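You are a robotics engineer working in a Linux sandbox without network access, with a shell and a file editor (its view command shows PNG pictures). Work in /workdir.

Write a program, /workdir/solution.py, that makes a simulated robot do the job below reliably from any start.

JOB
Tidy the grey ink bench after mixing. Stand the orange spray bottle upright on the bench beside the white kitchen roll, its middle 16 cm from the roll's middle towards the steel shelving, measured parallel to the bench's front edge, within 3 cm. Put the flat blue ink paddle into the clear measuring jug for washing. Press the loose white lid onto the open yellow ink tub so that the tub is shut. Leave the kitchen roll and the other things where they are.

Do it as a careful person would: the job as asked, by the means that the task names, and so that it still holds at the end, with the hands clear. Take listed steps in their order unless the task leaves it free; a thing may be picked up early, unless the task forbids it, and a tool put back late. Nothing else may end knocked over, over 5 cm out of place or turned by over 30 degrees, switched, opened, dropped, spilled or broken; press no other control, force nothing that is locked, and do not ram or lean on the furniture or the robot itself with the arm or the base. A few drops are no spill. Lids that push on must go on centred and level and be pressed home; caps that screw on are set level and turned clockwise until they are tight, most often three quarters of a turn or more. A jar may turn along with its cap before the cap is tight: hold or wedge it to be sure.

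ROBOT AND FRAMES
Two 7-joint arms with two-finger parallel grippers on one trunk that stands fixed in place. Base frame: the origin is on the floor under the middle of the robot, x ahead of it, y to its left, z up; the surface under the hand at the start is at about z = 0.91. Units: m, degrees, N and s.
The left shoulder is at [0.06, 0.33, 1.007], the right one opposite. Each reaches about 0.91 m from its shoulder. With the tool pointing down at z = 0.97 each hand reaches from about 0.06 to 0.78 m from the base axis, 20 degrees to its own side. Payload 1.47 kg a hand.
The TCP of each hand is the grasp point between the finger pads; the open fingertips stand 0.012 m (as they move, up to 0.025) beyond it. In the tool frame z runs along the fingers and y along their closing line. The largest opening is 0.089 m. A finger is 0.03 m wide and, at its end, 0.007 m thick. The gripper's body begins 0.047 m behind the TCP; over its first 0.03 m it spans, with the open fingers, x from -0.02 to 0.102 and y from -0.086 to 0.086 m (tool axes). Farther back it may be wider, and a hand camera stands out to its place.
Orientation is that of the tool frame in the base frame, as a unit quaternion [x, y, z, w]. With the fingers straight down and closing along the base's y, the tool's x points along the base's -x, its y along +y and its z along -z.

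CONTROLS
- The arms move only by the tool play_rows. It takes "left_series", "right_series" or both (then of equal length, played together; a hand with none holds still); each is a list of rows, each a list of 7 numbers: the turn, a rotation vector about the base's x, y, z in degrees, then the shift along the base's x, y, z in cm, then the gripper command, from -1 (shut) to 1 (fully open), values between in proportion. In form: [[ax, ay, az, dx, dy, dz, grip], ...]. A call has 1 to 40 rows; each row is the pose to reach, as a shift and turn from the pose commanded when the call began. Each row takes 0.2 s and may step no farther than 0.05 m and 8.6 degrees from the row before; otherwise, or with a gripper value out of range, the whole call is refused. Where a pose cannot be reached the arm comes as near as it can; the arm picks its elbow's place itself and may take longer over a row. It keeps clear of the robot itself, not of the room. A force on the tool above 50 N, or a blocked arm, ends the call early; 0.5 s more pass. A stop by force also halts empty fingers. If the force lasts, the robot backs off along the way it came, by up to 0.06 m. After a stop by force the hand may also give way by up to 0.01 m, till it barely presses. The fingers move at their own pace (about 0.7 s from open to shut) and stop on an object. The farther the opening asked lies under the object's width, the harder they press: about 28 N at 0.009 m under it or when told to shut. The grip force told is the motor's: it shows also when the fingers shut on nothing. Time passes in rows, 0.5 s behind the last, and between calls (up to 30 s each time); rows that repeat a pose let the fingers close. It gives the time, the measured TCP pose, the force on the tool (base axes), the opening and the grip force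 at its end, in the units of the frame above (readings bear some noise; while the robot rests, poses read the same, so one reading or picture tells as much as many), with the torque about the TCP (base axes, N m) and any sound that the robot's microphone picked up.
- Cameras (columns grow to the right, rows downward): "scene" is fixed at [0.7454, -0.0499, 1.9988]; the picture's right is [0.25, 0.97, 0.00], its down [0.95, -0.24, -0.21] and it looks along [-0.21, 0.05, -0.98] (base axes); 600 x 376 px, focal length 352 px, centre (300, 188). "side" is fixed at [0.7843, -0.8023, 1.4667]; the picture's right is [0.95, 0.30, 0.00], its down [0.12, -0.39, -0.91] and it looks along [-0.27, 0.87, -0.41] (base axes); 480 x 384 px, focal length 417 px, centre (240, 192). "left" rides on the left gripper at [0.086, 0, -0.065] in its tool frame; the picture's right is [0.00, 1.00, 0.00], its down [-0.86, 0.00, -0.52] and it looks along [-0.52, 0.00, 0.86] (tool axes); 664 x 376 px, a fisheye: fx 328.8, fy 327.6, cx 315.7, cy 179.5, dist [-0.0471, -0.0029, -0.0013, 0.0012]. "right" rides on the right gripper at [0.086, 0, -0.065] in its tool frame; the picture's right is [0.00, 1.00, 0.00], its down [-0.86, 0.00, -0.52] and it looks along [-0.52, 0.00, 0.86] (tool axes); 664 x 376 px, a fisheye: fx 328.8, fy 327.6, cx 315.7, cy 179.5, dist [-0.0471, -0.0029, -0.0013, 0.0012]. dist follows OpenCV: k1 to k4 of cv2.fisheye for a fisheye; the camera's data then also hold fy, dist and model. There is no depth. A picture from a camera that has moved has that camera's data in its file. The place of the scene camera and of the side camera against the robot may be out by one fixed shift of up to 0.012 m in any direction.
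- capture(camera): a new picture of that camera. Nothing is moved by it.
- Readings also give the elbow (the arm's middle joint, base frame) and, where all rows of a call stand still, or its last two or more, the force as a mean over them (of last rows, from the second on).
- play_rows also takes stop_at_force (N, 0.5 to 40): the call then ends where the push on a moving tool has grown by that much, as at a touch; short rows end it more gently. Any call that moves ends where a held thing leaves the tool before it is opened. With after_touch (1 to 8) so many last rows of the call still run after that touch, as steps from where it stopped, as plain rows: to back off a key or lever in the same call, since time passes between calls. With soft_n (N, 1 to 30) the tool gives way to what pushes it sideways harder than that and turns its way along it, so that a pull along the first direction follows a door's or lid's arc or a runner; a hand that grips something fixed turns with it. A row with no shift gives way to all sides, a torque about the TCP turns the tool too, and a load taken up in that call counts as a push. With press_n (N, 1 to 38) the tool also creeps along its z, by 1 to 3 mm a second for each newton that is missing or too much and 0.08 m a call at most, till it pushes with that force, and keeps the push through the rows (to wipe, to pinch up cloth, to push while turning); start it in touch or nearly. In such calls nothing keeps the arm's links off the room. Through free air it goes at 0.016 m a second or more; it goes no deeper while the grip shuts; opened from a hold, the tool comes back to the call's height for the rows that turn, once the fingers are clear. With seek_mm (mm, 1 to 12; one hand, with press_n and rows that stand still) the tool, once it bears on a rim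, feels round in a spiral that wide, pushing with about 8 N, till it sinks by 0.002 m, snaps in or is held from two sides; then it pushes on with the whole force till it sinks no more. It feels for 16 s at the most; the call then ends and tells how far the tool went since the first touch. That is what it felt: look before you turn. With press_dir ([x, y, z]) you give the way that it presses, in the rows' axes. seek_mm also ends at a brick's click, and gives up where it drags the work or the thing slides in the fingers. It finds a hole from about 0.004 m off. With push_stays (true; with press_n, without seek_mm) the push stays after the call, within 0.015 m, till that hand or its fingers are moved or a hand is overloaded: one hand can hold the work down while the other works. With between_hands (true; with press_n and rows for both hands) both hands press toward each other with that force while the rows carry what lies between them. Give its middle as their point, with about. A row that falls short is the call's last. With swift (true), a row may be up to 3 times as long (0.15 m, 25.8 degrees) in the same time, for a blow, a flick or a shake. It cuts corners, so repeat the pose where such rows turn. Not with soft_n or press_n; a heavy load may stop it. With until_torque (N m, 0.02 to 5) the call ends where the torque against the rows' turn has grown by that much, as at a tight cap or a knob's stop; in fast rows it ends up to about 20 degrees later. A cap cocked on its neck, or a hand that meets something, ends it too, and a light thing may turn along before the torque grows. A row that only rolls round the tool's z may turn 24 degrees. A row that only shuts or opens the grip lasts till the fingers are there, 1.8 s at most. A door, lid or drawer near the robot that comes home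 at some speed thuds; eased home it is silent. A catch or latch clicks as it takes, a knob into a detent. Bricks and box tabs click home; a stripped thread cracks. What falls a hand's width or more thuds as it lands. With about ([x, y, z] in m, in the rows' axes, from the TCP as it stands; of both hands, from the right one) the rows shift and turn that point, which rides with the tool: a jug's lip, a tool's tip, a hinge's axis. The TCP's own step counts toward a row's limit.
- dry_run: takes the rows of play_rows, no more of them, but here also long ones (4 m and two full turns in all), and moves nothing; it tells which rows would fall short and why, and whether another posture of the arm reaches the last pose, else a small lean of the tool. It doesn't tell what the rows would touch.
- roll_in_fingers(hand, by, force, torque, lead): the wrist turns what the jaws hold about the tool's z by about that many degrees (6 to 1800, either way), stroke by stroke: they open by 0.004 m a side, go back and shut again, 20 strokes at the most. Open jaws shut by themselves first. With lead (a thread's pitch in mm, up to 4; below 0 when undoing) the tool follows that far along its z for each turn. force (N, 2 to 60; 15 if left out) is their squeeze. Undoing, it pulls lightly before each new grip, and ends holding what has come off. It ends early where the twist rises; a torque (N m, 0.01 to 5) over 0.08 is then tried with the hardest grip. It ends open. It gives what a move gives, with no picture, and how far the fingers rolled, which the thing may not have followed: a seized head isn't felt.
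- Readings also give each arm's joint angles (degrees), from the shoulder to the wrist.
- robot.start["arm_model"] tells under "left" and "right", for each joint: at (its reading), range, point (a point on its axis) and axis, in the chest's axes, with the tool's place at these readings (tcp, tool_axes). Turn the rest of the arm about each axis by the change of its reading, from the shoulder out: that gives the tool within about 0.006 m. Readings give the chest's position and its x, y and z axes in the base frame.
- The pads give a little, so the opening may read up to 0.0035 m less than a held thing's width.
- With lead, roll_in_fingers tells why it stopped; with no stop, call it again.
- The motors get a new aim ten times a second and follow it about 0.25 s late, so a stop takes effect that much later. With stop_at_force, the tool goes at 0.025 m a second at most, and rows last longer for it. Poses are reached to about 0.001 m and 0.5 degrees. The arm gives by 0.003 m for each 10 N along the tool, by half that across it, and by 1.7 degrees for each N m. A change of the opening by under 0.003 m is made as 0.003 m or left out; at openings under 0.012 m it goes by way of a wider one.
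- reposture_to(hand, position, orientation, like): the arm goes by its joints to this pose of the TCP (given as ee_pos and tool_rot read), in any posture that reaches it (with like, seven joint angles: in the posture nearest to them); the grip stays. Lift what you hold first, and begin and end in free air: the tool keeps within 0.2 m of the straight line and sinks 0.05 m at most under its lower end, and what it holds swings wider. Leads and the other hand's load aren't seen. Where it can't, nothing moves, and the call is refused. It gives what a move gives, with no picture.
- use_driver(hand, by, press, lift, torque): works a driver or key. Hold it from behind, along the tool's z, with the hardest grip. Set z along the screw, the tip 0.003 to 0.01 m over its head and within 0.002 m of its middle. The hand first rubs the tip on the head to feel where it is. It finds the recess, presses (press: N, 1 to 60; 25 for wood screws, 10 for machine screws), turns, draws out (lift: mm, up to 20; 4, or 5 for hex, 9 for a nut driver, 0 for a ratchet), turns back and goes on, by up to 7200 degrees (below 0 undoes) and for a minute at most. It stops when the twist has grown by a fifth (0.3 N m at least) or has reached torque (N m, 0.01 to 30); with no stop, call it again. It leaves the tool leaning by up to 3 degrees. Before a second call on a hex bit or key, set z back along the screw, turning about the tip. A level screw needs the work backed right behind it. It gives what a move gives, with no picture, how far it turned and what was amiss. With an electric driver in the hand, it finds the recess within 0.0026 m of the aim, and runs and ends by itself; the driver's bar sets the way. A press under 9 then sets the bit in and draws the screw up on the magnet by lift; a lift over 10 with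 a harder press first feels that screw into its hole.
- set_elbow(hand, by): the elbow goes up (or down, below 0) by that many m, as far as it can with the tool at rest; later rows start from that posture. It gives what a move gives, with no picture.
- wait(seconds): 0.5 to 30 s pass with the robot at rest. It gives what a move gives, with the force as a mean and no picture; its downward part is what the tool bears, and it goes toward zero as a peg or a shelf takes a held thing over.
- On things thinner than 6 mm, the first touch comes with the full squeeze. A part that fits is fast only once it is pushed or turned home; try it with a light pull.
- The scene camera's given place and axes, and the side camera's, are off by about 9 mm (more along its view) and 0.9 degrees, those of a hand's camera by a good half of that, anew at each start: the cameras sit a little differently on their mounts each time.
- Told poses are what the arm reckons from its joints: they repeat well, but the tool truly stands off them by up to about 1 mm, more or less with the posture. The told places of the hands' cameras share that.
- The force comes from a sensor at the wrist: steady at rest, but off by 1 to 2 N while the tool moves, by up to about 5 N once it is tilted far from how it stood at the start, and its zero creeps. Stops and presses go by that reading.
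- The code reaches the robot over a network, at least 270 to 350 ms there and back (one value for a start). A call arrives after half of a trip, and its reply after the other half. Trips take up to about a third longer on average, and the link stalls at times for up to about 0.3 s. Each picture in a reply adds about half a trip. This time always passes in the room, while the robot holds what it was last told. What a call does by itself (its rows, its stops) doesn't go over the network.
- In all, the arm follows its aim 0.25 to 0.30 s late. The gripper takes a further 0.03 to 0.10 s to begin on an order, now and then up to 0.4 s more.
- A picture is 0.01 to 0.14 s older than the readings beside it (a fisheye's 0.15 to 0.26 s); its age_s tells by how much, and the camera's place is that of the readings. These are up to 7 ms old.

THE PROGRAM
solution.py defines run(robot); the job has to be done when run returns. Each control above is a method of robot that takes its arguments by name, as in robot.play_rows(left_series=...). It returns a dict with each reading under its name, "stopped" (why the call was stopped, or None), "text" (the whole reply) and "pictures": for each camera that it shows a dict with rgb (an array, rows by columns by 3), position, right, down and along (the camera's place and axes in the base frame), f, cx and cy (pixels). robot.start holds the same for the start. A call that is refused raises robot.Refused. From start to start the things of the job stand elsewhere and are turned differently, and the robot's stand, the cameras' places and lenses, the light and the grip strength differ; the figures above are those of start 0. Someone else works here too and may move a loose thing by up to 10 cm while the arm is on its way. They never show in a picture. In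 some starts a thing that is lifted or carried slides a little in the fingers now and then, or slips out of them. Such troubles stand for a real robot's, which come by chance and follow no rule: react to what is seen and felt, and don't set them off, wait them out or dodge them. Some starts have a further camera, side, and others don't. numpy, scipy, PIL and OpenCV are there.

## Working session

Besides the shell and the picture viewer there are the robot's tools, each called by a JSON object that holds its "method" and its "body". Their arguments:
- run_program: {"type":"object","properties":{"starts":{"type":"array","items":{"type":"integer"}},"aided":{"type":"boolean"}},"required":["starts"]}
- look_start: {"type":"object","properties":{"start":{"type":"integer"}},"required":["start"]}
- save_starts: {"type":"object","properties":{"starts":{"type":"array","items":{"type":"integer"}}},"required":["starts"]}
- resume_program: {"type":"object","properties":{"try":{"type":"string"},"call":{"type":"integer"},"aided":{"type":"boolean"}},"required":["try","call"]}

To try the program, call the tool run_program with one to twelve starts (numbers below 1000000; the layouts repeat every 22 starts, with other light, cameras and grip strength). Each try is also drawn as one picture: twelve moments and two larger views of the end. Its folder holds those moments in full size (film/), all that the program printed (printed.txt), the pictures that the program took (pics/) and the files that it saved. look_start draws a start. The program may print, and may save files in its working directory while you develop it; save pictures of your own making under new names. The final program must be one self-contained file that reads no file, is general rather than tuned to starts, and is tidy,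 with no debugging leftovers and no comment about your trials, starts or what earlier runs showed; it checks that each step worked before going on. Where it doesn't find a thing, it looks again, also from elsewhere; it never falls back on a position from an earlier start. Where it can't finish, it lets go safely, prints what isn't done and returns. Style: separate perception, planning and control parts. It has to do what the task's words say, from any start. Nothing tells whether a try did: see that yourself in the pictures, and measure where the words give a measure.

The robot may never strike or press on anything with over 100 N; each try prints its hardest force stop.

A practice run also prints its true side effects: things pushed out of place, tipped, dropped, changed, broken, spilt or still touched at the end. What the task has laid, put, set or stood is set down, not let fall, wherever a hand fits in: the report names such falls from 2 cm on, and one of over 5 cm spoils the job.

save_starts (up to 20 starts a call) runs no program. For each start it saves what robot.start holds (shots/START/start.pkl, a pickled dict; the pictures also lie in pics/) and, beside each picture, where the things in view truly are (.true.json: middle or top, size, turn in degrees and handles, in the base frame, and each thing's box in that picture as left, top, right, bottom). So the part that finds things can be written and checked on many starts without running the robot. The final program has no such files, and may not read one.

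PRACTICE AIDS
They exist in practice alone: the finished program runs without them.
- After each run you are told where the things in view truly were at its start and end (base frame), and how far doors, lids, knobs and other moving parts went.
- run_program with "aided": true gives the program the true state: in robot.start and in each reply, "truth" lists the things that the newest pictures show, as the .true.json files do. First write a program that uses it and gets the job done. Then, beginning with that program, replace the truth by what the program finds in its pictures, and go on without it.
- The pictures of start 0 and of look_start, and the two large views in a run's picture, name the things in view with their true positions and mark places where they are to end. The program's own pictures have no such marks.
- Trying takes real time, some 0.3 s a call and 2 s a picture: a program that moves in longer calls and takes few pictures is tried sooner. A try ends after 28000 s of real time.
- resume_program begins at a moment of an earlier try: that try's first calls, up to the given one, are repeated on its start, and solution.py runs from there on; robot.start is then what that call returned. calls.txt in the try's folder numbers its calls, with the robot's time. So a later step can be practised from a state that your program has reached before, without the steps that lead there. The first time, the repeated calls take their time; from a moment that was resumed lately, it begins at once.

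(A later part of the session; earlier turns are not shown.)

```bash
cd /workdir; wc -l src/*.py; cat src/p0_geometry.py src/p1a_views.py
```

```text
   353 src/p0_geometry.py
   202 src/p1a_views.py
   260 src/p1b_find.py
   123 src/p1c_eyes.py
   232 src/p2a_paths.py
   238 src/p2b_places.py
   142 src/p2c_lid.py
   131 src/p3a_state.py
   476 src/p4_job.py
  2157 total
"""Tidy the ink bench: stand the spray bottle beside the kitchen roll, put the
paddle into the measuring jug and press the lid onto the ink tub.

The file has five parts: geometry, perception, planning, control and the job.
Lengths are in metres, angles in radians, poses are 4 x 4 matrices in the base
frame, and most functions work on whole arrays of points or poses at once.
"""
import itertools
from contextlib import suppress
from functools import cached_property
from typing import NamedTuple

import cv2
import numpy as np
from scipy.ndimage import map_coordinates
from scipy.optimize import least_squares
from scipy.spatial import ConvexHull
from scipy.spatial.transform import Rotation
from scipy.special import expit, ndtr

# =============================================================================
# Geometry: poses, the shapes of the things and the shape of the robot
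# =============================================================================

X, Y, Z = np.eye(3)
DEG = np.pi / 180
HANDS = ("left", "right")
OTHER = {"left": "right", "right": "left"}
SIDE = {"left": 1.0, "right": -1.0}
BENCH = 0.91
OPEN = 0.0887


class Setback(Exception):
    """A step did not go as planned and has to be thought through again."""


def norm(vectors):
    return np.sqrt(np.einsum("...i,...i->...", vectors, vectors))


def unit(vectors):
    vectors = np.asarray(vectors, float)
    return vectors / (norm(vectors)[..., None] + 1e-12)


def rotation(vectors):
    """Rotation matrices from rotation vectors."""
    vectors = np.asarray(vectors, float)
    matrices = Rotation.from_rotvec(vectors.reshape(-1, 3)).as_matrix()
    return matrices.reshape(vectors.shape + (3,))


def rotation_vector(matrices):
    vectors = Rotation.from_matrix(matrices.reshape(-1, 3, 3)).as_rotvec()
    return vectors.reshape(matrices.shape[:-1])


def about(axis, angles):
    return rotation(np.multiply.outer(angles, axis))


def axes_from(z, x):
    """The frame with this z axis whose x axis lies nearest to the given one."""
    z, x = np.broadcast_arrays(unit(z), np.asarray(x, float))
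    y = unit(np.cross(z, x))
    return np.stack([np.cross(y, z), y, z], -1)


def pose(position=(0, 0, 0), axes=np.eye(3)):
    position = np.asarray(position, float)
    count = np.broadcast_shapes(position.shape[:-1], axes.shape[:-2])
    result = np.zeros(count + (4, 4))
    result[..., :3, :3], result[..., :3, 3], result[..., 3, 3] = axes, position, 1
    return result


def place_of(poses):
    return poses[..., :3, 3]


def axes_of(poses):
    return poses[..., :3, :3]


def shifted(poses, by):
    return pose(place_of(poses) + by, axes_of(poses))


def backed(poses, by):
    """Tool poses drawn back along the fingers."""
    return shifted(poses, -by * poses[..., :3, 2])


def inverse(poses):
    return np.linalg.inv(poses)


def transform(poses, points):
    """Points (..., n, 3) given in the frames of poses (..., 4, 4)."""
    return points @ axes_of(poses).swapaxes(-1, -2) + place_of(poses)[..., None, :]


def seen_from(one_pose, points):
    return (points - place_of(one_pose)) @ axes_of(one_pose)


def on_bench(x, y, yaw=0.0):
    return pose(np.stack(np.broadcast_arrays(x, y, BENCH), -1), about(Z, yaw))


def at_height(poses, height):
    return shifted(poses, (BENCH + height - poses[..., 2, 3:]) * Z)


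def combine(*sides):
    """Signed distance from the signed distances along perpendicular directions."""
    sides = np.array(np.broadcast_arrays(*sides))
    return np.sqrt((np.maximum(sides, 0) ** 2).sum(0)) + np.minimum(sides.max(0), 0)


def circle(count):
    angles = np.arange(count) * 2 * np.pi / count
    return np.c_[np.cos(angles), np.sin(angles), np.zeros(count)]


def lathed(*levels):
    """Corners of a round or oval piece, from (height, half width[, half depth]) levels."""
    return np.vstack([circle(32) * (level[1], level[-1], 0) + level[0] * Z for level in levels])


def mirrored(*corners):
    """Corners of a piece that is symmetric about its xz plane."""
    return np.vstack([np.array(corners) * (1, y, 1) for y in (-1, 1)])


def block(xs, half_width, zs):
    return mirrored(*itertools.product(xs, [half_width], zs))


def laid(corners):
    """An upright piece laid down along x."""
    return corners[..., [2, 0, 1]]


class Shape:
    """A union of convex pieces; the plain ones don't have the thing's telling colour."""

    def __init__(self, *coloured, plain=()):
        self.coloured, self.pieces = len(coloured), coloured + plain
        self.planes = [np.unique(ConvexHull(piece).equations.round(6), axis=0)
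                       for piece in self.pieces]
        self.corners = np.vstack(self.pieces)
        self.middle = (self.corners.min(0) + self.corners.max(0)) / 2
        self.radius = norm(self.corners - self.middle).max()

    def middle_at(self, poses):
        return transform(poses, self.middle[None])[..., 0, :]

    def distance(self, points):
        result = norm(points - self.middle) - self.radius
        near = result < 0.08
        result[near] = np.min([(points[near] @ planes[:, :3].T + planes[:, 3]).max(1)
                               for planes in self.planes], 0)
        return result


# Round things and the brush have their origin on the bench, and the jug's x points
# to its handle. The bottle's x runs from its foot to its head and its y towards the
# trigger. The paddle's x runs from its middle to the blade and its y across it.

TUB_RADIUS, TUB_HEIGHT, INK_LEVEL = 0.061, 0.107, 0.068
LID_RADIUS, LID_HEIGHT = 0.065, 0.0095
ROLL_RADIUS, ROLL_HEIGHT = 0.056, 0.23
LID_SEAT = TUB_HEIGHT - 0.005
JUG_RADIUS, JUG_HEIGHT, JUG_FLOOR = 0.058, 0.145, 0.006
PADDLE_HALF, HANDLE_WIDTH, BOTTLE_WIDTH, BOTTLE_DEPTH = 0.125, 0.022, 0.08, 0.052

SHAPES = {
    "bottle": Shape(
        laid(lathed((0.0, 0.0395, 0.025), (0.005, 0.0408, 0.0265), (0.0735, 0.041, 0.0265),
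                    (0.085, 0.0385, 0.026), (0.1, 0.032, 0.023), (0.135, 0.0135))),
        laid(lathed((0.131, 0.0135), (0.166, 0.0135))),
        laid(lathed((0.1635, 0.0165), (0.19, 0.0165))),
        laid(block((0.039, 0.044), 0.007, (0.156, 0.195))),
        laid(block((0.046, 0.0555), 0.007, (0.206, 0.22))),
        plain=(laid(block((-0.042, 0.046), 0.015, (0.19, 0.225))),)),
    "paddle": Shape(
        block((-PADDLE_HALF, 0.04), 0.011, (-0.005, 0.005)),
        mirrored(*[(x, y, z) for x, y in ((0.04, 0.011), (0.06, 0.022), (PADDLE_HALF, 0.022))
                   for z in (-0.002, 0.002)])),
    "brush": Shape(
        mirrored(*[(x, y, z) for x, y in ((-0.08, 0.028), (0.045, 0.031), (0.081, 0.004))
                   for z in (0.018, 0.038)]),
        mirrored((-0.076, 0.015, 0.04), (-0.068, 0.015, 0.074), (-0.055, 0.009, 0.084),
                 (0.036, 0.009, 0.084), (0.05, 0.015, 0.072), (0.064, 0.015, 0.04)),
        plain=(block((-0.075, 0.06), 0.028, (0.0, 0.02)),)),
    "jug": Shape(
        lathed((0.0, 0.051), (JUG_HEIGHT, JUG_RADIUS + 0.002)),
        block((-0.072, 0.102), 0.014, (0.12, JUG_HEIGHT)),
        block((0.08, 0.102), 0.014, (0.04, JUG_HEIGHT))),
    "tub": Shape(lathed((0.0, 0.055), (TUB_HEIGHT, TUB_RADIUS))),
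    "lid": Shape(lathed((0.0, LID_RADIUS), (LID_HEIGHT, LID_RADIUS))),
    "roll": Shape(lathed((0.0, ROLL_RADIUS), (ROLL_HEIGHT, ROLL_RADIUS))),
}

# The poses in which things come to rest, on a bench whose top is at zero.
FACES = pose(axes=about(X, np.array([0, np.pi])))
LYING = {"bottle": pose(0.032 * Z, about(Y, 5 * DEG)) @ FACES, "paddle": pose(0.0055 * Z) @ FACES}
RESTS = {"bottle": (*LYING["bottle"], pose(axes=about(Y, -90 * DEG))),
         "paddle": LYING["paddle"], "brush": (pose(),)}

# Balls (x, y, z, radius) that cover what a hand may carry.
LOAD_BALLS = {
    "bottle": np.array(
        [(x, y, 0, 0.028) for x in (0.02, 0.05, 0.08) for y in (-0.016, 0.016)]
        + [(0.12, 0, 0, 0.026), (0.16, 0, 0, 0.02), (0.165, 0.042, 0, 0.013)]
        + [(0.207, y, 0, 0.021) for y in (-0.026, 0.008, 0.042)]),
    "paddle": np.array(
        [(x, 0, 0, 0.012) for x in np.arange(-0.115, 0.06, 0.03)]
        + [(x, y, 0, 0.012) for x in (0.08, 0.115) for y in (-0.012, 0.012)]),
    "lid": np.c_[circle(20) * (LID_RADIUS - 0.005) + 0.005 * Z, np.full(20, 0.006)],
}

# Balls (joint, x, y, z, radius) round the right arm's links; the left mirrors them.
LINK_BALLS = np.array([
    (0, 0, 0, -0.1, 0.06), (0, 0, 0, 0, 0.065),
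    (1, 0, 0.09, 0, 0.06), (1, 0, 0.09, 0.08, 0.06), (1, 0, 0, 0.12, 0.06),
    (1, 0, 0, 0.2, 0.06), (2, 0, 0, -0.04, 0.06), (2, 0.0525, 0, 0, 0.065),
    (3, 0, -0.07, 0, 0.06), (3, -0.04, -0.07, 0.07, 0.06), (3, -0.0775, 0, 0.1, 0.055),
    (3, -0.0775, 0, 0.16, 0.055), (4, 0, -0.025, -0.135, 0.05), (4, 0, -0.055, -0.07, 0.045),
    (4, 0, -0.05, 0, 0.05), (5, 0, 0.005, 0, 0.055), (5, -0.076, 0, -0.012, 0.05),
    (5, -0.076, 0, 0.045, 0.05)])
FINGER_BALLS = 12
CAMERA_IN_TOOL = pose((0.086, 0, -0.065), axes_from((-0.52, 0, 0.86), Y))


def fingertip_reach(opening):
    """How far the fingertips stand beyond the TCP."""
    return np.interp(opening, (0, 0.022, 0.045, 0.067, OPEN),
                     (0.0246, 0.0256, 0.024, 0.020, 0.0125))


def hand_balls(opening):
    """Balls round the gripper in the tool frame, those of the fingers first."""
    tip, half = fingertip_reach(opening), opening / 2
    balls = [(x * (0.015 - radius), y * (half + radius), tip - back, radius)
             for back, radius in ((0.004, 0.004), (0.02, 0.008), (0.04, 0.01))
             for x in (-1, 1) for y in (-1, 1)]
    for y in (-1, 1):
        balls += [(0, y * (half + 0.018), tip - 0.056, 0.017),               # knuckles
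                  (0, y * (0.047 + 0.62 * half), tip - 0.078, 0.016),
                  (-0.012, y * 0.014, -0.057, 0.011), (0.012, y * 0.014, -0.057, 0.011),
                  (0, y * 0.028, -0.075, 0.027), (0, y * 0.024, -0.11, 0.033),  # body
                  (0, y * 0.018, -0.15, 0.042),
                  (-0.049, y * 0.009, -0.092, 0.012), (-0.049, y * 0.009, -0.114, 0.012)]
    balls += [(0.09, 0, -0.078, 0.026), (0.064, 0, -0.115, 0.026)]           # camera
    return np.array(balls)


class Arm:
    """Kinematics of one arm, for many postures at once."""

    def __init__(self, hand, start):
        model = start["arm_model"][hand]
        chest = pose(start["chest position"], np.array(start["chest axes"]).T)
        points = transform(chest, np.array(model["point"] + [model["tcp"]]))
        axes = unit(model["axis"]) @ axes_of(chest).T
        tool = axes_of(chest) @ np.array(model["tool_axes"]).T
        for i, reading in enumerate(model["at"]):
            undo = rotation(-axes[i] * reading * DEG)
            points[i + 1:] = (points[i + 1:] - points[i]) @ undo.T + points[i]
            axes[i + 1:] = axes[i + 1:] @ undo.T
            tool = undo @ tool
        self.shoulder, self.links, self.axes = points[0], np.diff(points, axis=0), axes
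        self.tool = axes_from(tool[:, 2], tool[:, 0])
        self.cross = np.cross(np.eye(3), axes[:, None])
        self.limits = np.array(model["range"]).T * DEG
        self.link_balls = LINK_BALLS * (1, 1, -SIDE[hand], 1, 1)

    def frames(self, joints):
        """Places (n, 8, 3) and axes (n, 8, 3, 3) of the seven joints and the tool."""
        sin, cos = np.sin(joints)[..., None, None], np.cos(joints)[..., None, None]
        turns = np.eye(3) + sin * self.cross + (1 - cos) * (self.cross @ self.cross)
        places, axes = [np.tile(self.shoulder, (len(joints), 1))], [turns[:, 0]]
        for i in range(7):
            places.append(places[-1] + axes[-1] @ self.links[i])
            axes.append(axes[-1] @ (turns[:, i + 1] if i < 6 else self.tool))
        return np.stack(places, 1), np.stack(axes, 1)

    def follow(self, joints, paths):
        """Joints (n, k, 7) with which the controller would track tool paths
        (n, k, 4, 4), moving them as little as it can, and by how much it misses."""
        joints = np.broadcast_to(joints, (len(paths), 7))
        postures, misses = [], []
        for targets in paths.swapaxes(0, 1):
            for _ in range(3):
                places, axes = self.frames(joints)
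                turn = np.cross(axes[:, 7], axes_of(targets), axis=1).sum(2) / 2
                error = np.hstack([place_of(targets) - places[:, 7], 0.25 * turn])
                spin = np.einsum("nijk,ik->nij", axes[:, :7], self.axes)
                sweep = np.cross(spin, places[:, 7:] - places[:, :7])
                jacobian = np.concatenate([sweep, 0.25 * spin], 2)
                gram = jacobian.swapaxes(1, 2) @ jacobian + 2e-5 * np.eye(6)
                step = (jacobian @ np.linalg.solve(gram, error[..., None]))[..., 0]
                joints = joints + step / np.maximum(1, norm(step) / 0.5)[:, None]
            postures.append(joints)
            misses.append(norm(error))
        return np.stack(postures, 1), np.stack(misses, 1)

    def balls(self, joints, opening):
        """Centres (n, m, 3) and radii (m) of the balls round the hand, then the arm."""
        places, axes = self.frames(joints)
        hand = hand_balls(opening)
        balls = np.vstack([hand, self.link_balls[:, 1:]])
        link = np.r_[np.full(len(hand), 7), self.link_balls[:, 0]].astype(int)
        offsets = np.einsum("nmij,mj->nmi", axes[:, link], balls[:, :3])
        return places[:, link] + offsets, balls[:, 3]


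def raised(lids):
    """Whether lids are up at the tub's rim rather than down on the bench."""
    return bool(np.all(lids[..., 2, 3] > BENCH + TUB_HEIGHT / 2))


class Scene:
    """What is known of the bench and of the things on it."""

    def __init__(self):
        self.things = {}
        self.front = self.wall = self.end = None

    def distance(self, points, skip=()):
        """How far points are from the furniture and the things, the bench top apart."""
        x, y, z = np.moveaxis(points, -1, 0)
        if self.front is None:
            return np.minimum(combine(0.2 - x, z - BENCH - ROLL_HEIGHT - 0.03), 0.82 - x)
        shelving = combine(self.front + 0.15 - x, y - self.end)
        sundries = combine(self.front - x, y - self.end - 0.27, z - BENCH - 0.095)
        result = np.minimum(self.wall - x, np.minimum(shelving, sundries))
        for name, where in self.things.items():
            if name not in skip:
                result = np.minimum(result, SHAPES[name].distance(seen_from(where, points)))
        return result

    def covered(self):
        """Whether the lid lies on the tub."""
        return "tub" in self.things and "lid" in self.things and raised(self.things["lid"])

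    def inset(self, points):
        """How far inside the bench's outline points lie, seen from above."""
        x, y = points[..., 0], points[..., 1]
        return np.minimum(np.minimum(x - self.front, self.wall - x), y - self.end)


# =============================================================================
# Perception: cameras, their calibration, and finding the bench and the things
# =============================================================================

SEARCH_AREA = ((0.18, 1.06), (-0.72, 0.80))


def grid(area, cell, z):
    xs, ys = (np.arange(low, high, cell) for low, high in area)
    return np.stack(np.broadcast_arrays(xs[:, None], ys[None, :], z), -1)


def around(place, reach):
    return tuple((place[i] - reach, place[i] + reach) for i in range(2))


def sample(image, pixels):
    """Image values at pixel positions of any array shape; zero outside the image."""
    flat = pixels.reshape(-1, 2).astype(np.float32)
    sheet = np.resize(flat, (len(flat) // 512 + 1, 512, 2))
    values = cv2.remap(image, sheet, None, cv2.INTER_LINEAR)
    return values.reshape((-1,) + image.shape[2:])[:len(flat)].reshape(
        pixels.shape[:-1] + image.shape[2:])


def sample_finely(image, pixels):
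    """Like sample, for few pixels of a plain image, and smooth enough to fit with."""
    return map_coordinates(image, pixels.T[::-1], output=float, order=1, mode="nearest")


def vertex(before, peak, after):
    """Where a parabola through three equally spaced values peaks, in steps."""
    return 0.5 * (before - after) / min(before - 2 * peak + after, -1e-9)


class View:
    """One picture, with its camera's model and a mask of where the robot is in the way."""

    def __init__(self, camera, picture, robot_balls, mount=np.eye(4), jug=None):
        self.camera, self.rgb = camera, np.ascontiguousarray(picture["rgb"][..., :3])
        self.told = pose(picture["position"], axes_from(picture["along"], picture["right"]))
        self.pose = self.told @ mount
        self.focal = np.array([picture["f"], picture.get("fy", picture["f"])])
        self.centre = np.array([picture["cx"], picture["cy"]])
        self.fisheye = picture["dist"] if picture.get("model") == "fisheye" else None
        self.clear = self.mask(*robot_balls)
        self.jug, self.outlines = jug, {}

    def project(self, points):
        local = seen_from(self.pose, points)
        if self.fisheye is None:
            return local[..., :2] / np.maximum(local[..., 2:], 1e-3) * self.focal + self.centre
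        off_axis = norm(local[..., :2]) + 1e-9
        angle = np.minimum(np.arctan2(off_axis, local[..., 2]), 1.5)
        bent = angle * np.polyval([*self.fisheye[::-1], 1.0], angle * angle)
        return local[..., :2] * (bent / off_axis)[..., None] * self.focal + self.centre

    def pixel_size(self, points):
        return norm(points - place_of(self.pose)) / self.focal[0]

    def mask(self, centres, radii):
        clear = np.zeros(self.rgb.shape[:2], np.float32)
        clear[2:-2, 2:-2] = 1
        if self.fisheye is not None:
            pixels = np.moveaxis(np.indices(clear.shape)[::-1], 0, -1)
            clear[norm((pixels - self.centre) / self.focal) > 0.97] = 0
        for centre, radius in zip(centres, radii + (0.005 if self.camera in HANDS else 0.015)):
            line_of_sight = centre - place_of(self.pose)
            if line_of_sight @ self.pose[:3, 2] > radius:
                disc = pose(centre, axes_from(line_of_sight, self.pose[:3, 0]))
                corners = self.project(transform(disc, circle(16) * radius))
                cv2.fillPoly(clear, [np.int32(corners.clip(-5000, 5000))], 0)
        return clear

    def hide(self, shape, where):
        """Mask out what lies behind a thing."""
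        for piece in shape.pieces:
            corners = np.int32(self.project(transform(where, piece)).clip(-5000, 5000))
            cv2.fillConvexPoly(self.clear, cv2.convexHull(corners), 0)
            cv2.polylines(self.clear, [cv2.convexHull(corners)], True, 0, 7)

    def sees(self, points):
        """Which points show in their true colour: the jug's wall washes it out."""
        seen = sample(self.clear, self.project(points)) > 0.99
        if self.jug is not None:
            low, eye = seen_from(self.jug, points), seen_from(self.jug, place_of(self.pose))
            share = np.clip((JUG_HEIGHT - low[:, 2:]) / (eye[2] - low[:, 2:]), 0, 1)
            radii = norm(np.linspace(low, low + share * (eye - low), 16)[..., :2])
            seen &= (radii.min(0) > JUG_RADIUS) | (radii.max(0) < JUG_RADIUS - 0.002)
        return seen

    @cached_property
    def colours(self):
        """The picture, smoothed a little and balanced so that the bench is grey."""
        image = cv2.GaussianBlur(self.rgb.astype(np.float32), (0, 0), 0.6) + 4
        pixels = image[::4, ::4][self.clear[::4, ::4] > 0]
        dull = pixels[(np.ptp(pixels, axis=1) < 0.3 * pixels.max(1)) & (pixels.max(1) < 245)]
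        if len(dull) > 100:
            image /= np.median(dull / dull.mean(1, keepdims=True), axis=0)
        return image

    @cached_property
    def edges(self):
        """Edge strength (0 to 1) times the cosine and sine of twice the gradient's angle."""
        level = cv2.GaussianBlur(np.log(self.colours + 20), (0, 0), 0.7)
        dx, dy = (cv2.Sobel(level, cv2.CV_32F, i, 1 - i, scale=1 / 8) for i in (1, 0))
        tensor = np.dstack([(dx * dx - dy * dy).sum(2), (2 * dx * dy).sum(2)])
        strength = norm(tensor)
        noise = np.median(strength[self.clear > 0]) if self.clear.any() else 1.0
        return tensor * (self.clear / (strength + 3 * noise + 1e-9))[..., None]

    def outline(self, colour):
        """Signed distance in pixels to the border of the patches of a colour."""
        if colour not in self.outlines:
            patches = COLOURS[colour](*np.moveaxis(self.colours, -1, 0)).astype(np.uint8)
            borders, _ = cv2.findContours(patches, cv2.RETR_EXTERNAL, cv2.CHAIN_APPROX_SIMPLE)
            cv2.drawContours(patches, borders, -1, 1, cv2.FILLED)
            outside, inside = (cv2.distanceTransform(image, cv2.DIST_L2, 5).clip(0, 200)
                               for image in (1 - patches, patches))
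            self.outlines[colour] = np.where(patches, 0.5 - inside, outside - 0.5)
        return self.outlines[colour]


COLOURS = {
    "orange": lambda r, g, b: (r - b > 0.5 * r) & (g < 0.72 * r) & (g - b > 0.13 * r) & (r > 50),
    "yellow": lambda r, g, b: (r - b > 0.55 * r) & (g > 0.68 * r) & (r > 70),
    "blue": lambda r, g, b: (b - r > 0.26 * b) & (b - g > 0.15 * b) & (b > 35),
}


# ----- Calibration: the paint flecks on the bench must coincide in all views -----

def fleck_map(view, cell):
    """The bench's texture as seen from above, where it is usable, and its corners."""
    points = grid(SEARCH_AREA, cell, BENCH)
    pixels = view.project(points)
    texture = np.log(cv2.GaussianBlur(sample(view.colours, pixels), (0, 0), 0.7) + 10)
    texture -= cv2.GaussianBlur(texture, (0, 0), 0.01 / cell)
    offsets = points - place_of(view.pose)
    sharp = view.pixel_size(points) * norm(offsets) / -offsets[..., 2] < 0.006
    usable = np.uint8(sharp & (sample(view.clear, pixels) > 0.99))
    usable = cv2.erode(usable, np.ones((int(0.04 / cell),) * 2), borderValue=0)
    corners = cv2.goodFeaturesToTrack(norm(texture), 140, 0.02, 0.021 / cell, mask=usable,
                                      blockSize=int(0.011 / cell))
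    return texture, usable, [] if corners is None else corners[:, 0, ::-1].astype(int)


def match_flecks(views, cell, reach):
    """Pairs of view numbers, and the two places on the bench where they see one fleck."""
    maps = [fleck_map(view, cell) for view in views]
    half, pairs, spots = int(0.017 / cell), [], []
    for a, b in itertools.combinations(range(len(views)), 2):
        (texture, _, corners), (other, usable, _) = maps[a], maps[b]
        for i, j in corners:
            wide = half + reach
            if not usable[i, j] or min(i, j, *np.subtract(usable.shape, (i + 1, j + 1))) < wide:
                continue
            fit = cv2.matchTemplate(other[i - wide:i + wide + 1, j - wide:j + wide + 1],
                                    texture[i - half:i + half + 1, j - half:j + half + 1],
                                    cv2.TM_CCOEFF_NORMED)
            m, n = np.unravel_index(fit.argmax(), fit.shape)
            if fit[m, n] > 0.8 and 0 < min(m, n) and max(m, n) < 2 * reach:
                pairs.append((a, b))
                spots.append([(i, j), (i + m - reach + vertex(*fit[m - 1:m + 2, n]),
                                       j + n - reach + vertex(*fit[m, n - 1:n + 2]))])
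    spots = np.reshape(spots, (-1, 2, 2)) * cell + np.array(SEARCH_AREA)[:, 0]
    return np.reshape(pairs, (-1, 2)).astype(int), np.insert(spots, 2, BENCH, axis=2)


def calibrate(views):
    """How each camera really sits on its mount. The views are corrected in place."""
    cameras = sorted({view.camera for view in views})
    which = [cameras.index(view.camera) for view in views]
    told = np.array([view.told for view in views])
    spread = np.array([[0.004] * 3 + [0.007] * 3 if camera in HANDS
                       else [0.012] * 3 + [0.014] * 3 for camera in cameras])

    def mounts(values):
        values = values.reshape(-1, 6) * spread
        return pose(values[:, :3], rotation(values[:, 3:]))

    def mismatch(values, pairs, rays, noise):
        poses = (told @ mounts(values)[which])[pairs]
        rays = np.einsum("nkij,nkj->nki", axes_of(poses), rays)
        hits = place_of(poses) + rays * (BENCH - poses[..., 2, 3:]) / rays[..., 2:]
        return np.r_[((hits[:, 0] - hits[:, 1])[:, :2] / noise[:, None]).ravel(), values]

    values = np.zeros(spread.size)
    for cell, reach, scales in ((0.003, 14, (10, 3, 1.5)), (0.0015, 4, (1.5, 0.7))):
        pairs, spots = match_flecks(views, cell, reach)
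        poses = np.array([view.pose for view in views])[pairs]
        offsets = spots - place_of(poses)
        rays = np.einsum("nkji,nkj->nki", axes_of(poses), offsets)
        noise = 0.0004 + 0.0009 * norm(norm(offsets) ** 2 / offsets[..., 2])
        for scale in scales:
            values = least_squares(mismatch, values, loss="cauchy", f_scale=scale, max_nfev=15,
                                   args=(pairs, rays, noise)).x
        for view, mount in zip(views, mounts(values)[which]):
            view.pose = view.told @ mount
    return dict(zip(cameras, mounts(values)))
```

```bash
cd /workdir; cat src/p1b_find.py
```

```text
# ----- Round things and the bench, found by edges that agree between the views -----

RINGS = {  # radius and height of each circular edge
    "tub": ((0.0605, 0.108),),
    "lid": ((0.0635, 0.009),),
    "roll": ((0.0555, 0.229), (0.0205, 0.229)),
    "jug": ((0.0595, 0.146), (0.051, 0.045), (0.0515, 0.01)),
}
JUG_HANDLE = mirrored((0.064, 0.01, 0.1345), (0.095, 0.01, 0.1345),   # ends of its edges
                      (0.094, 0.0105, 0.06), (0.094, 0.0105, 0.125),
                      (0.0965, 0.0, 0.125), (0.0965, 0.009, 0.125)).reshape(-1, 2, 3)


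def as_complex(pairs):
    return pairs[..., 0] + 1j * pairs[..., 1]


def edge_map(views, points):
    """The views' edges laid onto a level grid of points, as complex numbers with
    twice the gradient's angle, and how many views see each point."""
    total, seen = 0, 0
    for view in views:
        pixels = view.project(points)
        edges = as_complex(sample(view.edges, pixels))
        along_x, along_y = np.gradient(as_complex(pixels), axis=(0, 1))
        gradient = np.sqrt(edges).conj()
        laid = ((along_x * gradient).real + 1j * (along_y * gradient).real) ** 2
        total = total + laid * (np.abs(edges) / (np.abs(laid) + 1e-9))
        seen = seen + sample(view.clear, pixels)
    return total, seen


def edge_support(views, points, tangents):
    """Mean agreement (-1 to 1) of the views' edges with curves through points (..., n, 3)."""
    total, seen = 0, 0
    for view in views:
        pixels = view.project(points)
        heading = as_complex(view.project(points + 0.001 * tangents) - pixels) ** 2
        edges = as_complex(sample(view.edges, pixels))
        weight = np.minimum(0.001 / view.pixel_size(points), 1.5)
        total = total - (weight * (edges * heading.conj()).real / (np.abs(heading) + 1e-9)).mean(-1)
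        seen = seen + (weight * sample(view.clear, pixels)).mean(-1)
    return total / (seen + 0.15)


def ring_map(views, rings, area, cell=0.003):
    """How well rings agree with the views, for each place on the bench in an area."""
    score = 0
    for radius, height in rings:
        edges, seen = edge_map(views, grid(area, cell, BENCH + height))
        steps = np.arange(-int(radius / cell) - 2, int(radius / cell) + 3) * cell
        offsets = steps[:, None] + 1j * steps
        band = np.maximum(1 - np.abs(np.abs(offsets) - radius) / cell, 0)
        kernel = np.exp(2j * np.angle(offsets)) * band / band.sum()
        support, seen, across = (
            cv2.filter2D(np.float32(image), -1, weights, borderType=cv2.BORDER_CONSTANT)
            for image, weights in ((edges.real, kernel.real), (seen, np.abs(kernel)),
                                   (edges.imag, kernel.imag)))
        score = score + (support + across) / np.sqrt((seen + 0.5) * len(views))
    return score / len(rings)


def fit_rings(views, rings, guess, reach=0.006):
    """The pose near a guess at which rings agree best with the views, and how well."""
    spokes = circle(60)
    points = np.vstack([spokes * radius + height * Z for radius, height in rings])
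    tangents = np.tile(np.cross(Z, spokes), (len(rings), 1))
    place = place_of(guess)
    for step in (reach / 4, reach / 12, 0.00015):
        tried = place + grid(around((0, 0), 4.5 * step), step, 0.0).reshape(-1, 3) + (X + Y) * step / 2
        support = edge_support(views, tried[:, None] + points, tangents)
        place = tried[support.argmax()]
    return pose(place, axes_of(guess)), support.max()


def find_round(views, name, scene, area, level=0.0):
    """The pose of a round thing at a level over the bench, and how well it is seen."""
    places = grid(area, 0.003, BENCH)
    area = tuple((low - 0.075, high + 0.075) for low, high in area)
    score = ring_map(views, np.add(RINGS[name], (0, level)), area)
    score = score[25:25 + places.shape[0], 25:25 + places.shape[1]]
    if name == "tub" or level:
        ink = colour_votes(views, "yellow", places + INK_LEVEL * Z)
        score *= ink < 0.15 if level else ink > 0.3
    room = scene.distance(places + 0.005 * Z, skip=(name, "paddle", "tub" if level else name))
    score *= (room > 0.03) & (scene.inset(places) > 0.02)
    best = places.reshape(-1, 3)[score.argmax()]
    found, support = fit_rings(views, RINGS[name], pose(best + level * Z))
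    return (turn_jug(views, found) if name == "jug" else found), support


def turn_jug(views, jug):
    """The jug's pose, turned so that its handle matches the views."""
    starts, ends = JUG_HANDLE.swapaxes(0, 1)
    points = np.linspace(starts, ends, 10).reshape(-1, 3)
    tangents = np.tile(unit(ends - starts), (10, 1))
    poses = pose(place_of(jug), about(Z, np.arange(0, 360, 1.5) * DEG))
    support = edge_support(views, transform(poses, points),
                           tangents @ axes_of(poses).swapaxes(1, 2))
    return poses[support.argmax()]


def find_bench(views):
    """The bench's front edge and wall (x) and its end at the shelving (y)."""
    points = grid(SEARCH_AREA, 0.003, BENCH)
    edges, seen = edge_map(views, points)
    across = edges.real / (seen + 2)
    xs, ys = points[:, 0, 0], points[0, :, 1]
    along_y = across[:, np.abs(ys) < 0.45].mean(1)
    front, wall = (xs[np.argmax(along_y * side)] for side in (xs < 0.5, xs > 0.75))
    along_x = -across[(xs > front) & (xs < wall)].mean(0)
    return front, wall, ys[np.argmax(along_x * (ys < -0.4))]


# ----- Coloured things, found by their outlines -----

COLOUR_OF = {"bottle": "orange", "paddle": "blue", "brush": "blue"}


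def colour_votes(views, colour, points):
    """The share of the views that show a colour where points lie."""
    votes, seen = 0, 0.5
    for view in views:
        pixels = view.project(points)
        clear = sample(view.clear, pixels)
        depth = -sample(view.outline(colour), pixels) * view.pixel_size(points)
        votes, seen = votes + clear * np.clip(0.5 + depth / 0.006, 0, 1), seen + clear
    return votes / seen


def rim_points(view, shape, where):
    """Points of a shape, in its own frame, that form its coloured outline in a view."""
    eye, loops, rims = seen_from(where, place_of(view.pose)), [], []
    for piece in shape.pieces:
        rays = (piece - eye) @ axes_from(piece.mean(0) - eye, (1, 2, 3))
        if rays[:, 2].min() < 0.002:
            return np.zeros((0, 3))
        hull = ConvexHull(rays[:, :2] / rays[:, 2:]).vertices
        loops.append(piece[np.r_[hull, hull[0]]])
    cones = [unit(np.cross(loop[1:] - eye, loop[:-1] - eye)) for loop in loops]
    for loop, own in zip(loops[:shape.coloured], cones):
        run = np.r_[0, norm(np.diff(loop, axis=0)).cumsum()]
        rim = np.array([np.interp(np.arange(0, run[-1], 0.004), run, part) for part in loop.T]).T
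        for cone in cones:
            if cone is not own:
                rim = rim[(unit(rim - eye) @ cone.T).max(1) > 0.002]
        rims.append(rim)
    rim = np.vstack(rims)
    return rim[view.sees(transform(where, rim))]


def fit_outline(views, name, guess, freedom=(0.03, 0.5), frame=None, witnesses=1):
    """The pose near a guess whose outline matches the views best, and the share of
    that outline which the views confirm; it is None where fewer of them than the
    witnesses wanted show the place. Freedom is how far the guess may be off in place
    and in angle, for all axes or for each axis of a frame."""
    shape = SHAPES[name]
    frame = pose(shape.middle_at(guess)) if frame is None else frame
    spread = np.concatenate([np.broadcast_to(part, 3) for part in freedom])
    local = inverse(frame) @ guess

    def varied(values):
        return frame @ pose(values[:3], rotation(values[3:])) @ local

    def misses(where, rims):
        return np.concatenate([
            sample_finely(view.outline(COLOUR_OF[name]), view.project(transform(where, rim)))
            * view.pixel_size(place_of(where)) for view, rim in zip(views, rims)])

    def residuals(values, rims, noise):
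        return np.r_[misses(varied(values * spread), rims) / noise, values]

    where, values = guess, np.zeros(6)
    for scale in (0.008, 0.003, 0.001):
        rims = [rim_points(view, shape, where) for view in views]
        sizes = np.repeat([view.pixel_size(place_of(where)) for view in views],
                          [len(rim) for rim in rims])
        if sum(len(rim) >= 30 for rim in rims) < witnesses:
            return guess, None
        values = least_squares(residuals, values, loss="arctan", f_scale=0.5, max_nfev=15,
                               args=(rims, 3 * np.hypot(scale, sizes))).x
        where = varied(values * spread)
    confirmed = np.abs(misses(where, rims)) < 0.0012 + np.maximum(sizes, 0.001)
    return where, np.average(confirmed, weights=1 / sizes)


def settled(name, where):
    """The pose at rest on the bench that is close to a given one, if there is any."""
    shape = SHAPES[name]
    for rest in RESTS[name]:
        turn = axes_of(where) @ axes_of(rest).T
        result = on_bench(0, 0, np.arctan2(turn[1, 0] - turn[0, 1], turn[0, 0] + turn[1, 1])) @ rest
        offset = shape.middle_at(where) - shape.middle_at(result)
        if name == "brush" or (turn[2, 2] > np.cos(25 * DEG) and abs(offset[2]) < 0.01):
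            return shifted(result, offset * (1, 1, 0))
    return None


def fit_resting(views, name, guess, shift, turn):
    """Like fit_outline; a thing that seems to lie flat on the bench is kept so."""
    flat = settled(name, guess)
    if flat is None:
        return fit_outline(views, name, guess, (shift, turn))
    return fit_outline(views, name, flat, ((shift, shift, 0), (0, 0, turn)))


def nudged(poses, shape, shifts, turns):
    """Poses shifted along a thing's own axes and turned about its middle."""
    return poses @ pose(shape.middle + shifts, rotation(turns)) @ pose(-shape.middle)


def filling(views, name, random):
    """A function that tells how well a thing at some poses fills patches of its colour."""
    shape, colour = SHAPES[name], COLOUR_OF[name]
    points = random.uniform(shape.corners.min(0) - 0.02, shape.corners.max(0) + 0.02, (6000, 3))
    depth = Shape(*shape.pieces[:shape.coloured]).distance(points)
    near = (np.abs(depth - 0.014) < 0.006) & (np.abs(points[:, 2] - shape.middle[2]) < 0.008)
    inside, beside = points[depth < 0][:40], points[near][:40]
    return lambda poses: (colour_votes(views, colour, transform(poses, inside)).mean(-1)
                          - 0.7 * colour_votes(views, colour, transform(poses, beside)).mean(-1))


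def rough_poses(views, name, cells, random):
    """A few distinct poses at which a thing fills cells of its colour, the best first."""
    shape, merit = SHAPES[name], filling(views, name, random)
    first, second = cells[random.integers(len(cells), size=(2, 40000))]
    keep = np.argsort(np.abs(norm(second - first) / shape.radius - 0.9) > 0.6, kind="stable")[:1500]
    length = unit((second - first)[keep] * (1, 1, name != "brush") + 1e-6 * X)
    width = np.cross(Z, length) + random.normal(size=length.shape) * np.abs(length[:, 2:])
    poses = pose((first + second)[keep] / 2, laid(axes_from(length, width))) @ pose(-shape.middle)
    poses = poses[np.argsort(-merit(poses))[:60]]
    for size in (0.014, 0.009, 0.005):
        shifts, turns = random.normal(0, size, (2, 16, len(poses), 3))
        tried = np.concatenate([poses[None], nudged(poses, shape, shifts, 12 * turns)])
        poses = tried[merit(tried).argmax(0), np.arange(len(poses))]
    chosen = []
    for where in poses[np.argsort(-merit(poses))]:
        if all(norm(place_of(where - other)) > 0.025 or where[:3, 0] @ other[:3, 0] < 0.9
               for other in chosen):
            chosen.append(where)
    return chosen[:5]


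def find_coloured(views, name, scene, random):
    """The pose of a coloured thing anywhere over the bench, and how well it is seen."""
    cells = np.vstack([grid(SEARCH_AREA, 0.011, BENCH + height).reshape(-1, 3)
                       for height in np.arange(0.006, 0.25, 0.02)])
    cells = cells[scene.inset(cells) > -0.02]
    cells = cells[colour_votes(views, COLOUR_OF[name], cells) > 0.55]
    if len(cells) < 3:
        return pose(), 0.0
    turns = {"bottle": X, "paddle": Z, "brush": Z}[name] * [[0], [np.pi]]
    guesses = [nudged(where, SHAPES[name], 0, turn)
               for where in rough_poses(views, name, cells, random) for turn in turns]
    fits = [fit_outline(views, name, guess, witnesses=2) for guess in guesses]
    fits = sorted((fit for fit in fits if fit[1]), key=lambda fit: -fit[1])[:3]
    fits = [fit_resting(views, name, where, 0.03, 0.5) for where, _ in fits]
    return max([(pose(), 0.0), *fits], key=lambda fit: fit[1] or 0.0)
```

```bash
cd /workdir; cat src/p1c_eyes.py
```

```text
# ----- Keeping the scene up to date -----

SURE = {"bottle": 0.55, "paddle": 0.65, "brush": 0.5,
        "tub": 0.5, "roll": 0.5, "lid": 0.5, "jug": 0.18}


def displacement(name, before, after):
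    """How far a thing has moved: its middle if it is round, else the root mean square."""
    if name in RINGS:
        return norm(place_of(after - before))
    corners = SHAPES[name].corners
    return np.sqrt(np.mean(norm(transform(after, corners) - transform(before, corners)) ** 2))


def has_moved(name, before, after):
    return displacement(name, before, after) > (0.015 if name == "brush" else 0.011)


class Eyes:
    """Takes pictures and writes what they show into the scene."""

    def __init__(self, driver, scene):
        self.driver, self.scene = driver, scene
        self.cameras = tuple(driver.robot.start["pictures"])
        self.fixed = tuple(camera for camera in self.cameras if camera not in HANDS)
        self.mounts = {}
        self.random = np.random.default_rng(0)

    def view(self, camera, picture):
        centres, radii = zip(*(self.driver.balls(hand) for hand in HANDS))
        return View(camera, picture, (np.vstack(centres), np.concatenate(radii)),
                    self.mounts.get(camera, np.eye(4)), self.scene.things.get("jug"))

    def look(self, *cameras):
        return [self.view(camera, self.driver.picture(camera))
                for camera in cameras or self.cameras]

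    def learn_room(self, views):
        self.mounts = calibrate(views)
        self.scene.front, self.scene.wall, self.scene.end = find_bench(views)

    def search(self, views, name, near=None):
        """Look for a thing all over the bench, or within reach of a place."""
        if name not in RINGS:
            return find_coloured(views, name, self.scene, self.random)
        area = SEARCH_AREA if near is None else around(place_of(near), 0.13)
        finds = [find_round(views, name, self.scene, area)]
        if name == "lid" and "tub" in self.scene.things:
            area = around(place_of(self.scene.things["tub"]), 0.13)
            finds.append(find_round(views, name, self.scene, area, LID_SEAT + 0.003))
        return max(finds, key=lambda find: find[1])

    def find(self, views, names):
        """Search afresh for these things; those not found are struck from the scene."""
        for name in names:
            self.scene.things.pop(name, None)
        for name in names:
            found, certainty = self.search(views, name)
            if certainty > SURE[name]:
                self.scene.things[name] = found

    def check(self, views, name, known):
        if name in RINGS:
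            return fit_rings(views, RINGS[name], known)
        return fit_resting(views, name, known, 0.01, 0.1)

    def review(self, views, names):
        """Follow up these things; tells which have moved and which are not confirmed."""
        things, moved, unsure = self.scene.things, [], []
        for name in names:
            if name == "tub" and self.scene.covered():
                continue
            found, certainty = self.check(views, name, things[name])
            if certainty is not None and certainty < 1.2 * SURE[name]:
                elsewhere, better = self.search(views, name, things[name])
                if better > 1.4 * certainty:
                    found, certainty = elsewhere, better
            if (certainty or 0.0) < SURE[name]:
                unsure.append(name)
            elif has_moved(name, things[name], found):
                if name == "lid" and self.scene.covered() and raised(found):
                    things["tub"] = at_height(found, 0.0)
                things[name] = found
                moved.append(name)
        return moved, unsure

    def measure(self, views, name):
        """Refine where a resting thing is from close views. Tells whether they show it
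        at about its place; None if they leave that open."""
        known = self.scene.things[name]
        if name in RINGS:
            found, certainty = fit_rings(views, RINGS[name], known, reach=0.012)
        else:
            found, certainty = fit_resting(views, name, known, 0.004, 0.03)
        if certainty is None:
            return None
        if certainty > SURE[name]:
            self.scene.things[name] = found
        if certainty < 0.6 * SURE[name] or has_moved(name, known, found):
            return False
        return True if certainty > SURE[name] else None

    def grasp_seen(self, views, hand, name, grasp):
        """The tool's pose in the frame of what it holds, as the views show it. Between
        the pads a thing can only slide along them and swing about the closing line."""
        tool, freedom = self.driver.pose(hand), ((0.008, 0.002, 0.008), (0.03, 0.15, 0.03))

        def fit(guess):
            found, certainty = fit_outline(views, name, guess, freedom, tool)
            return certainty or 0.0, inverse(found) @ tool

        certainty, seen = fit(tool @ inverse(grasp))
        if certainty < 1.2 * SURE[name]:
            slips = pose(self.random.normal(0, 0.02, (1500, 3)) * (1, 0, 1),
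                         about(Y, self.random.normal(0, 25 * DEG, 1500)))
            guesses = tool @ slips @ inverse(grasp)
            guesses = guesses[np.argsort(-filling(views, name, self.random)(guesses))[:6]]
            better, other = max(map(fit, guesses), key=lambda result: result[0])
            if better > certainty + 0.1:
                certainty, seen = better, other
        return seen if certainty > SURE[name] else grasp
```

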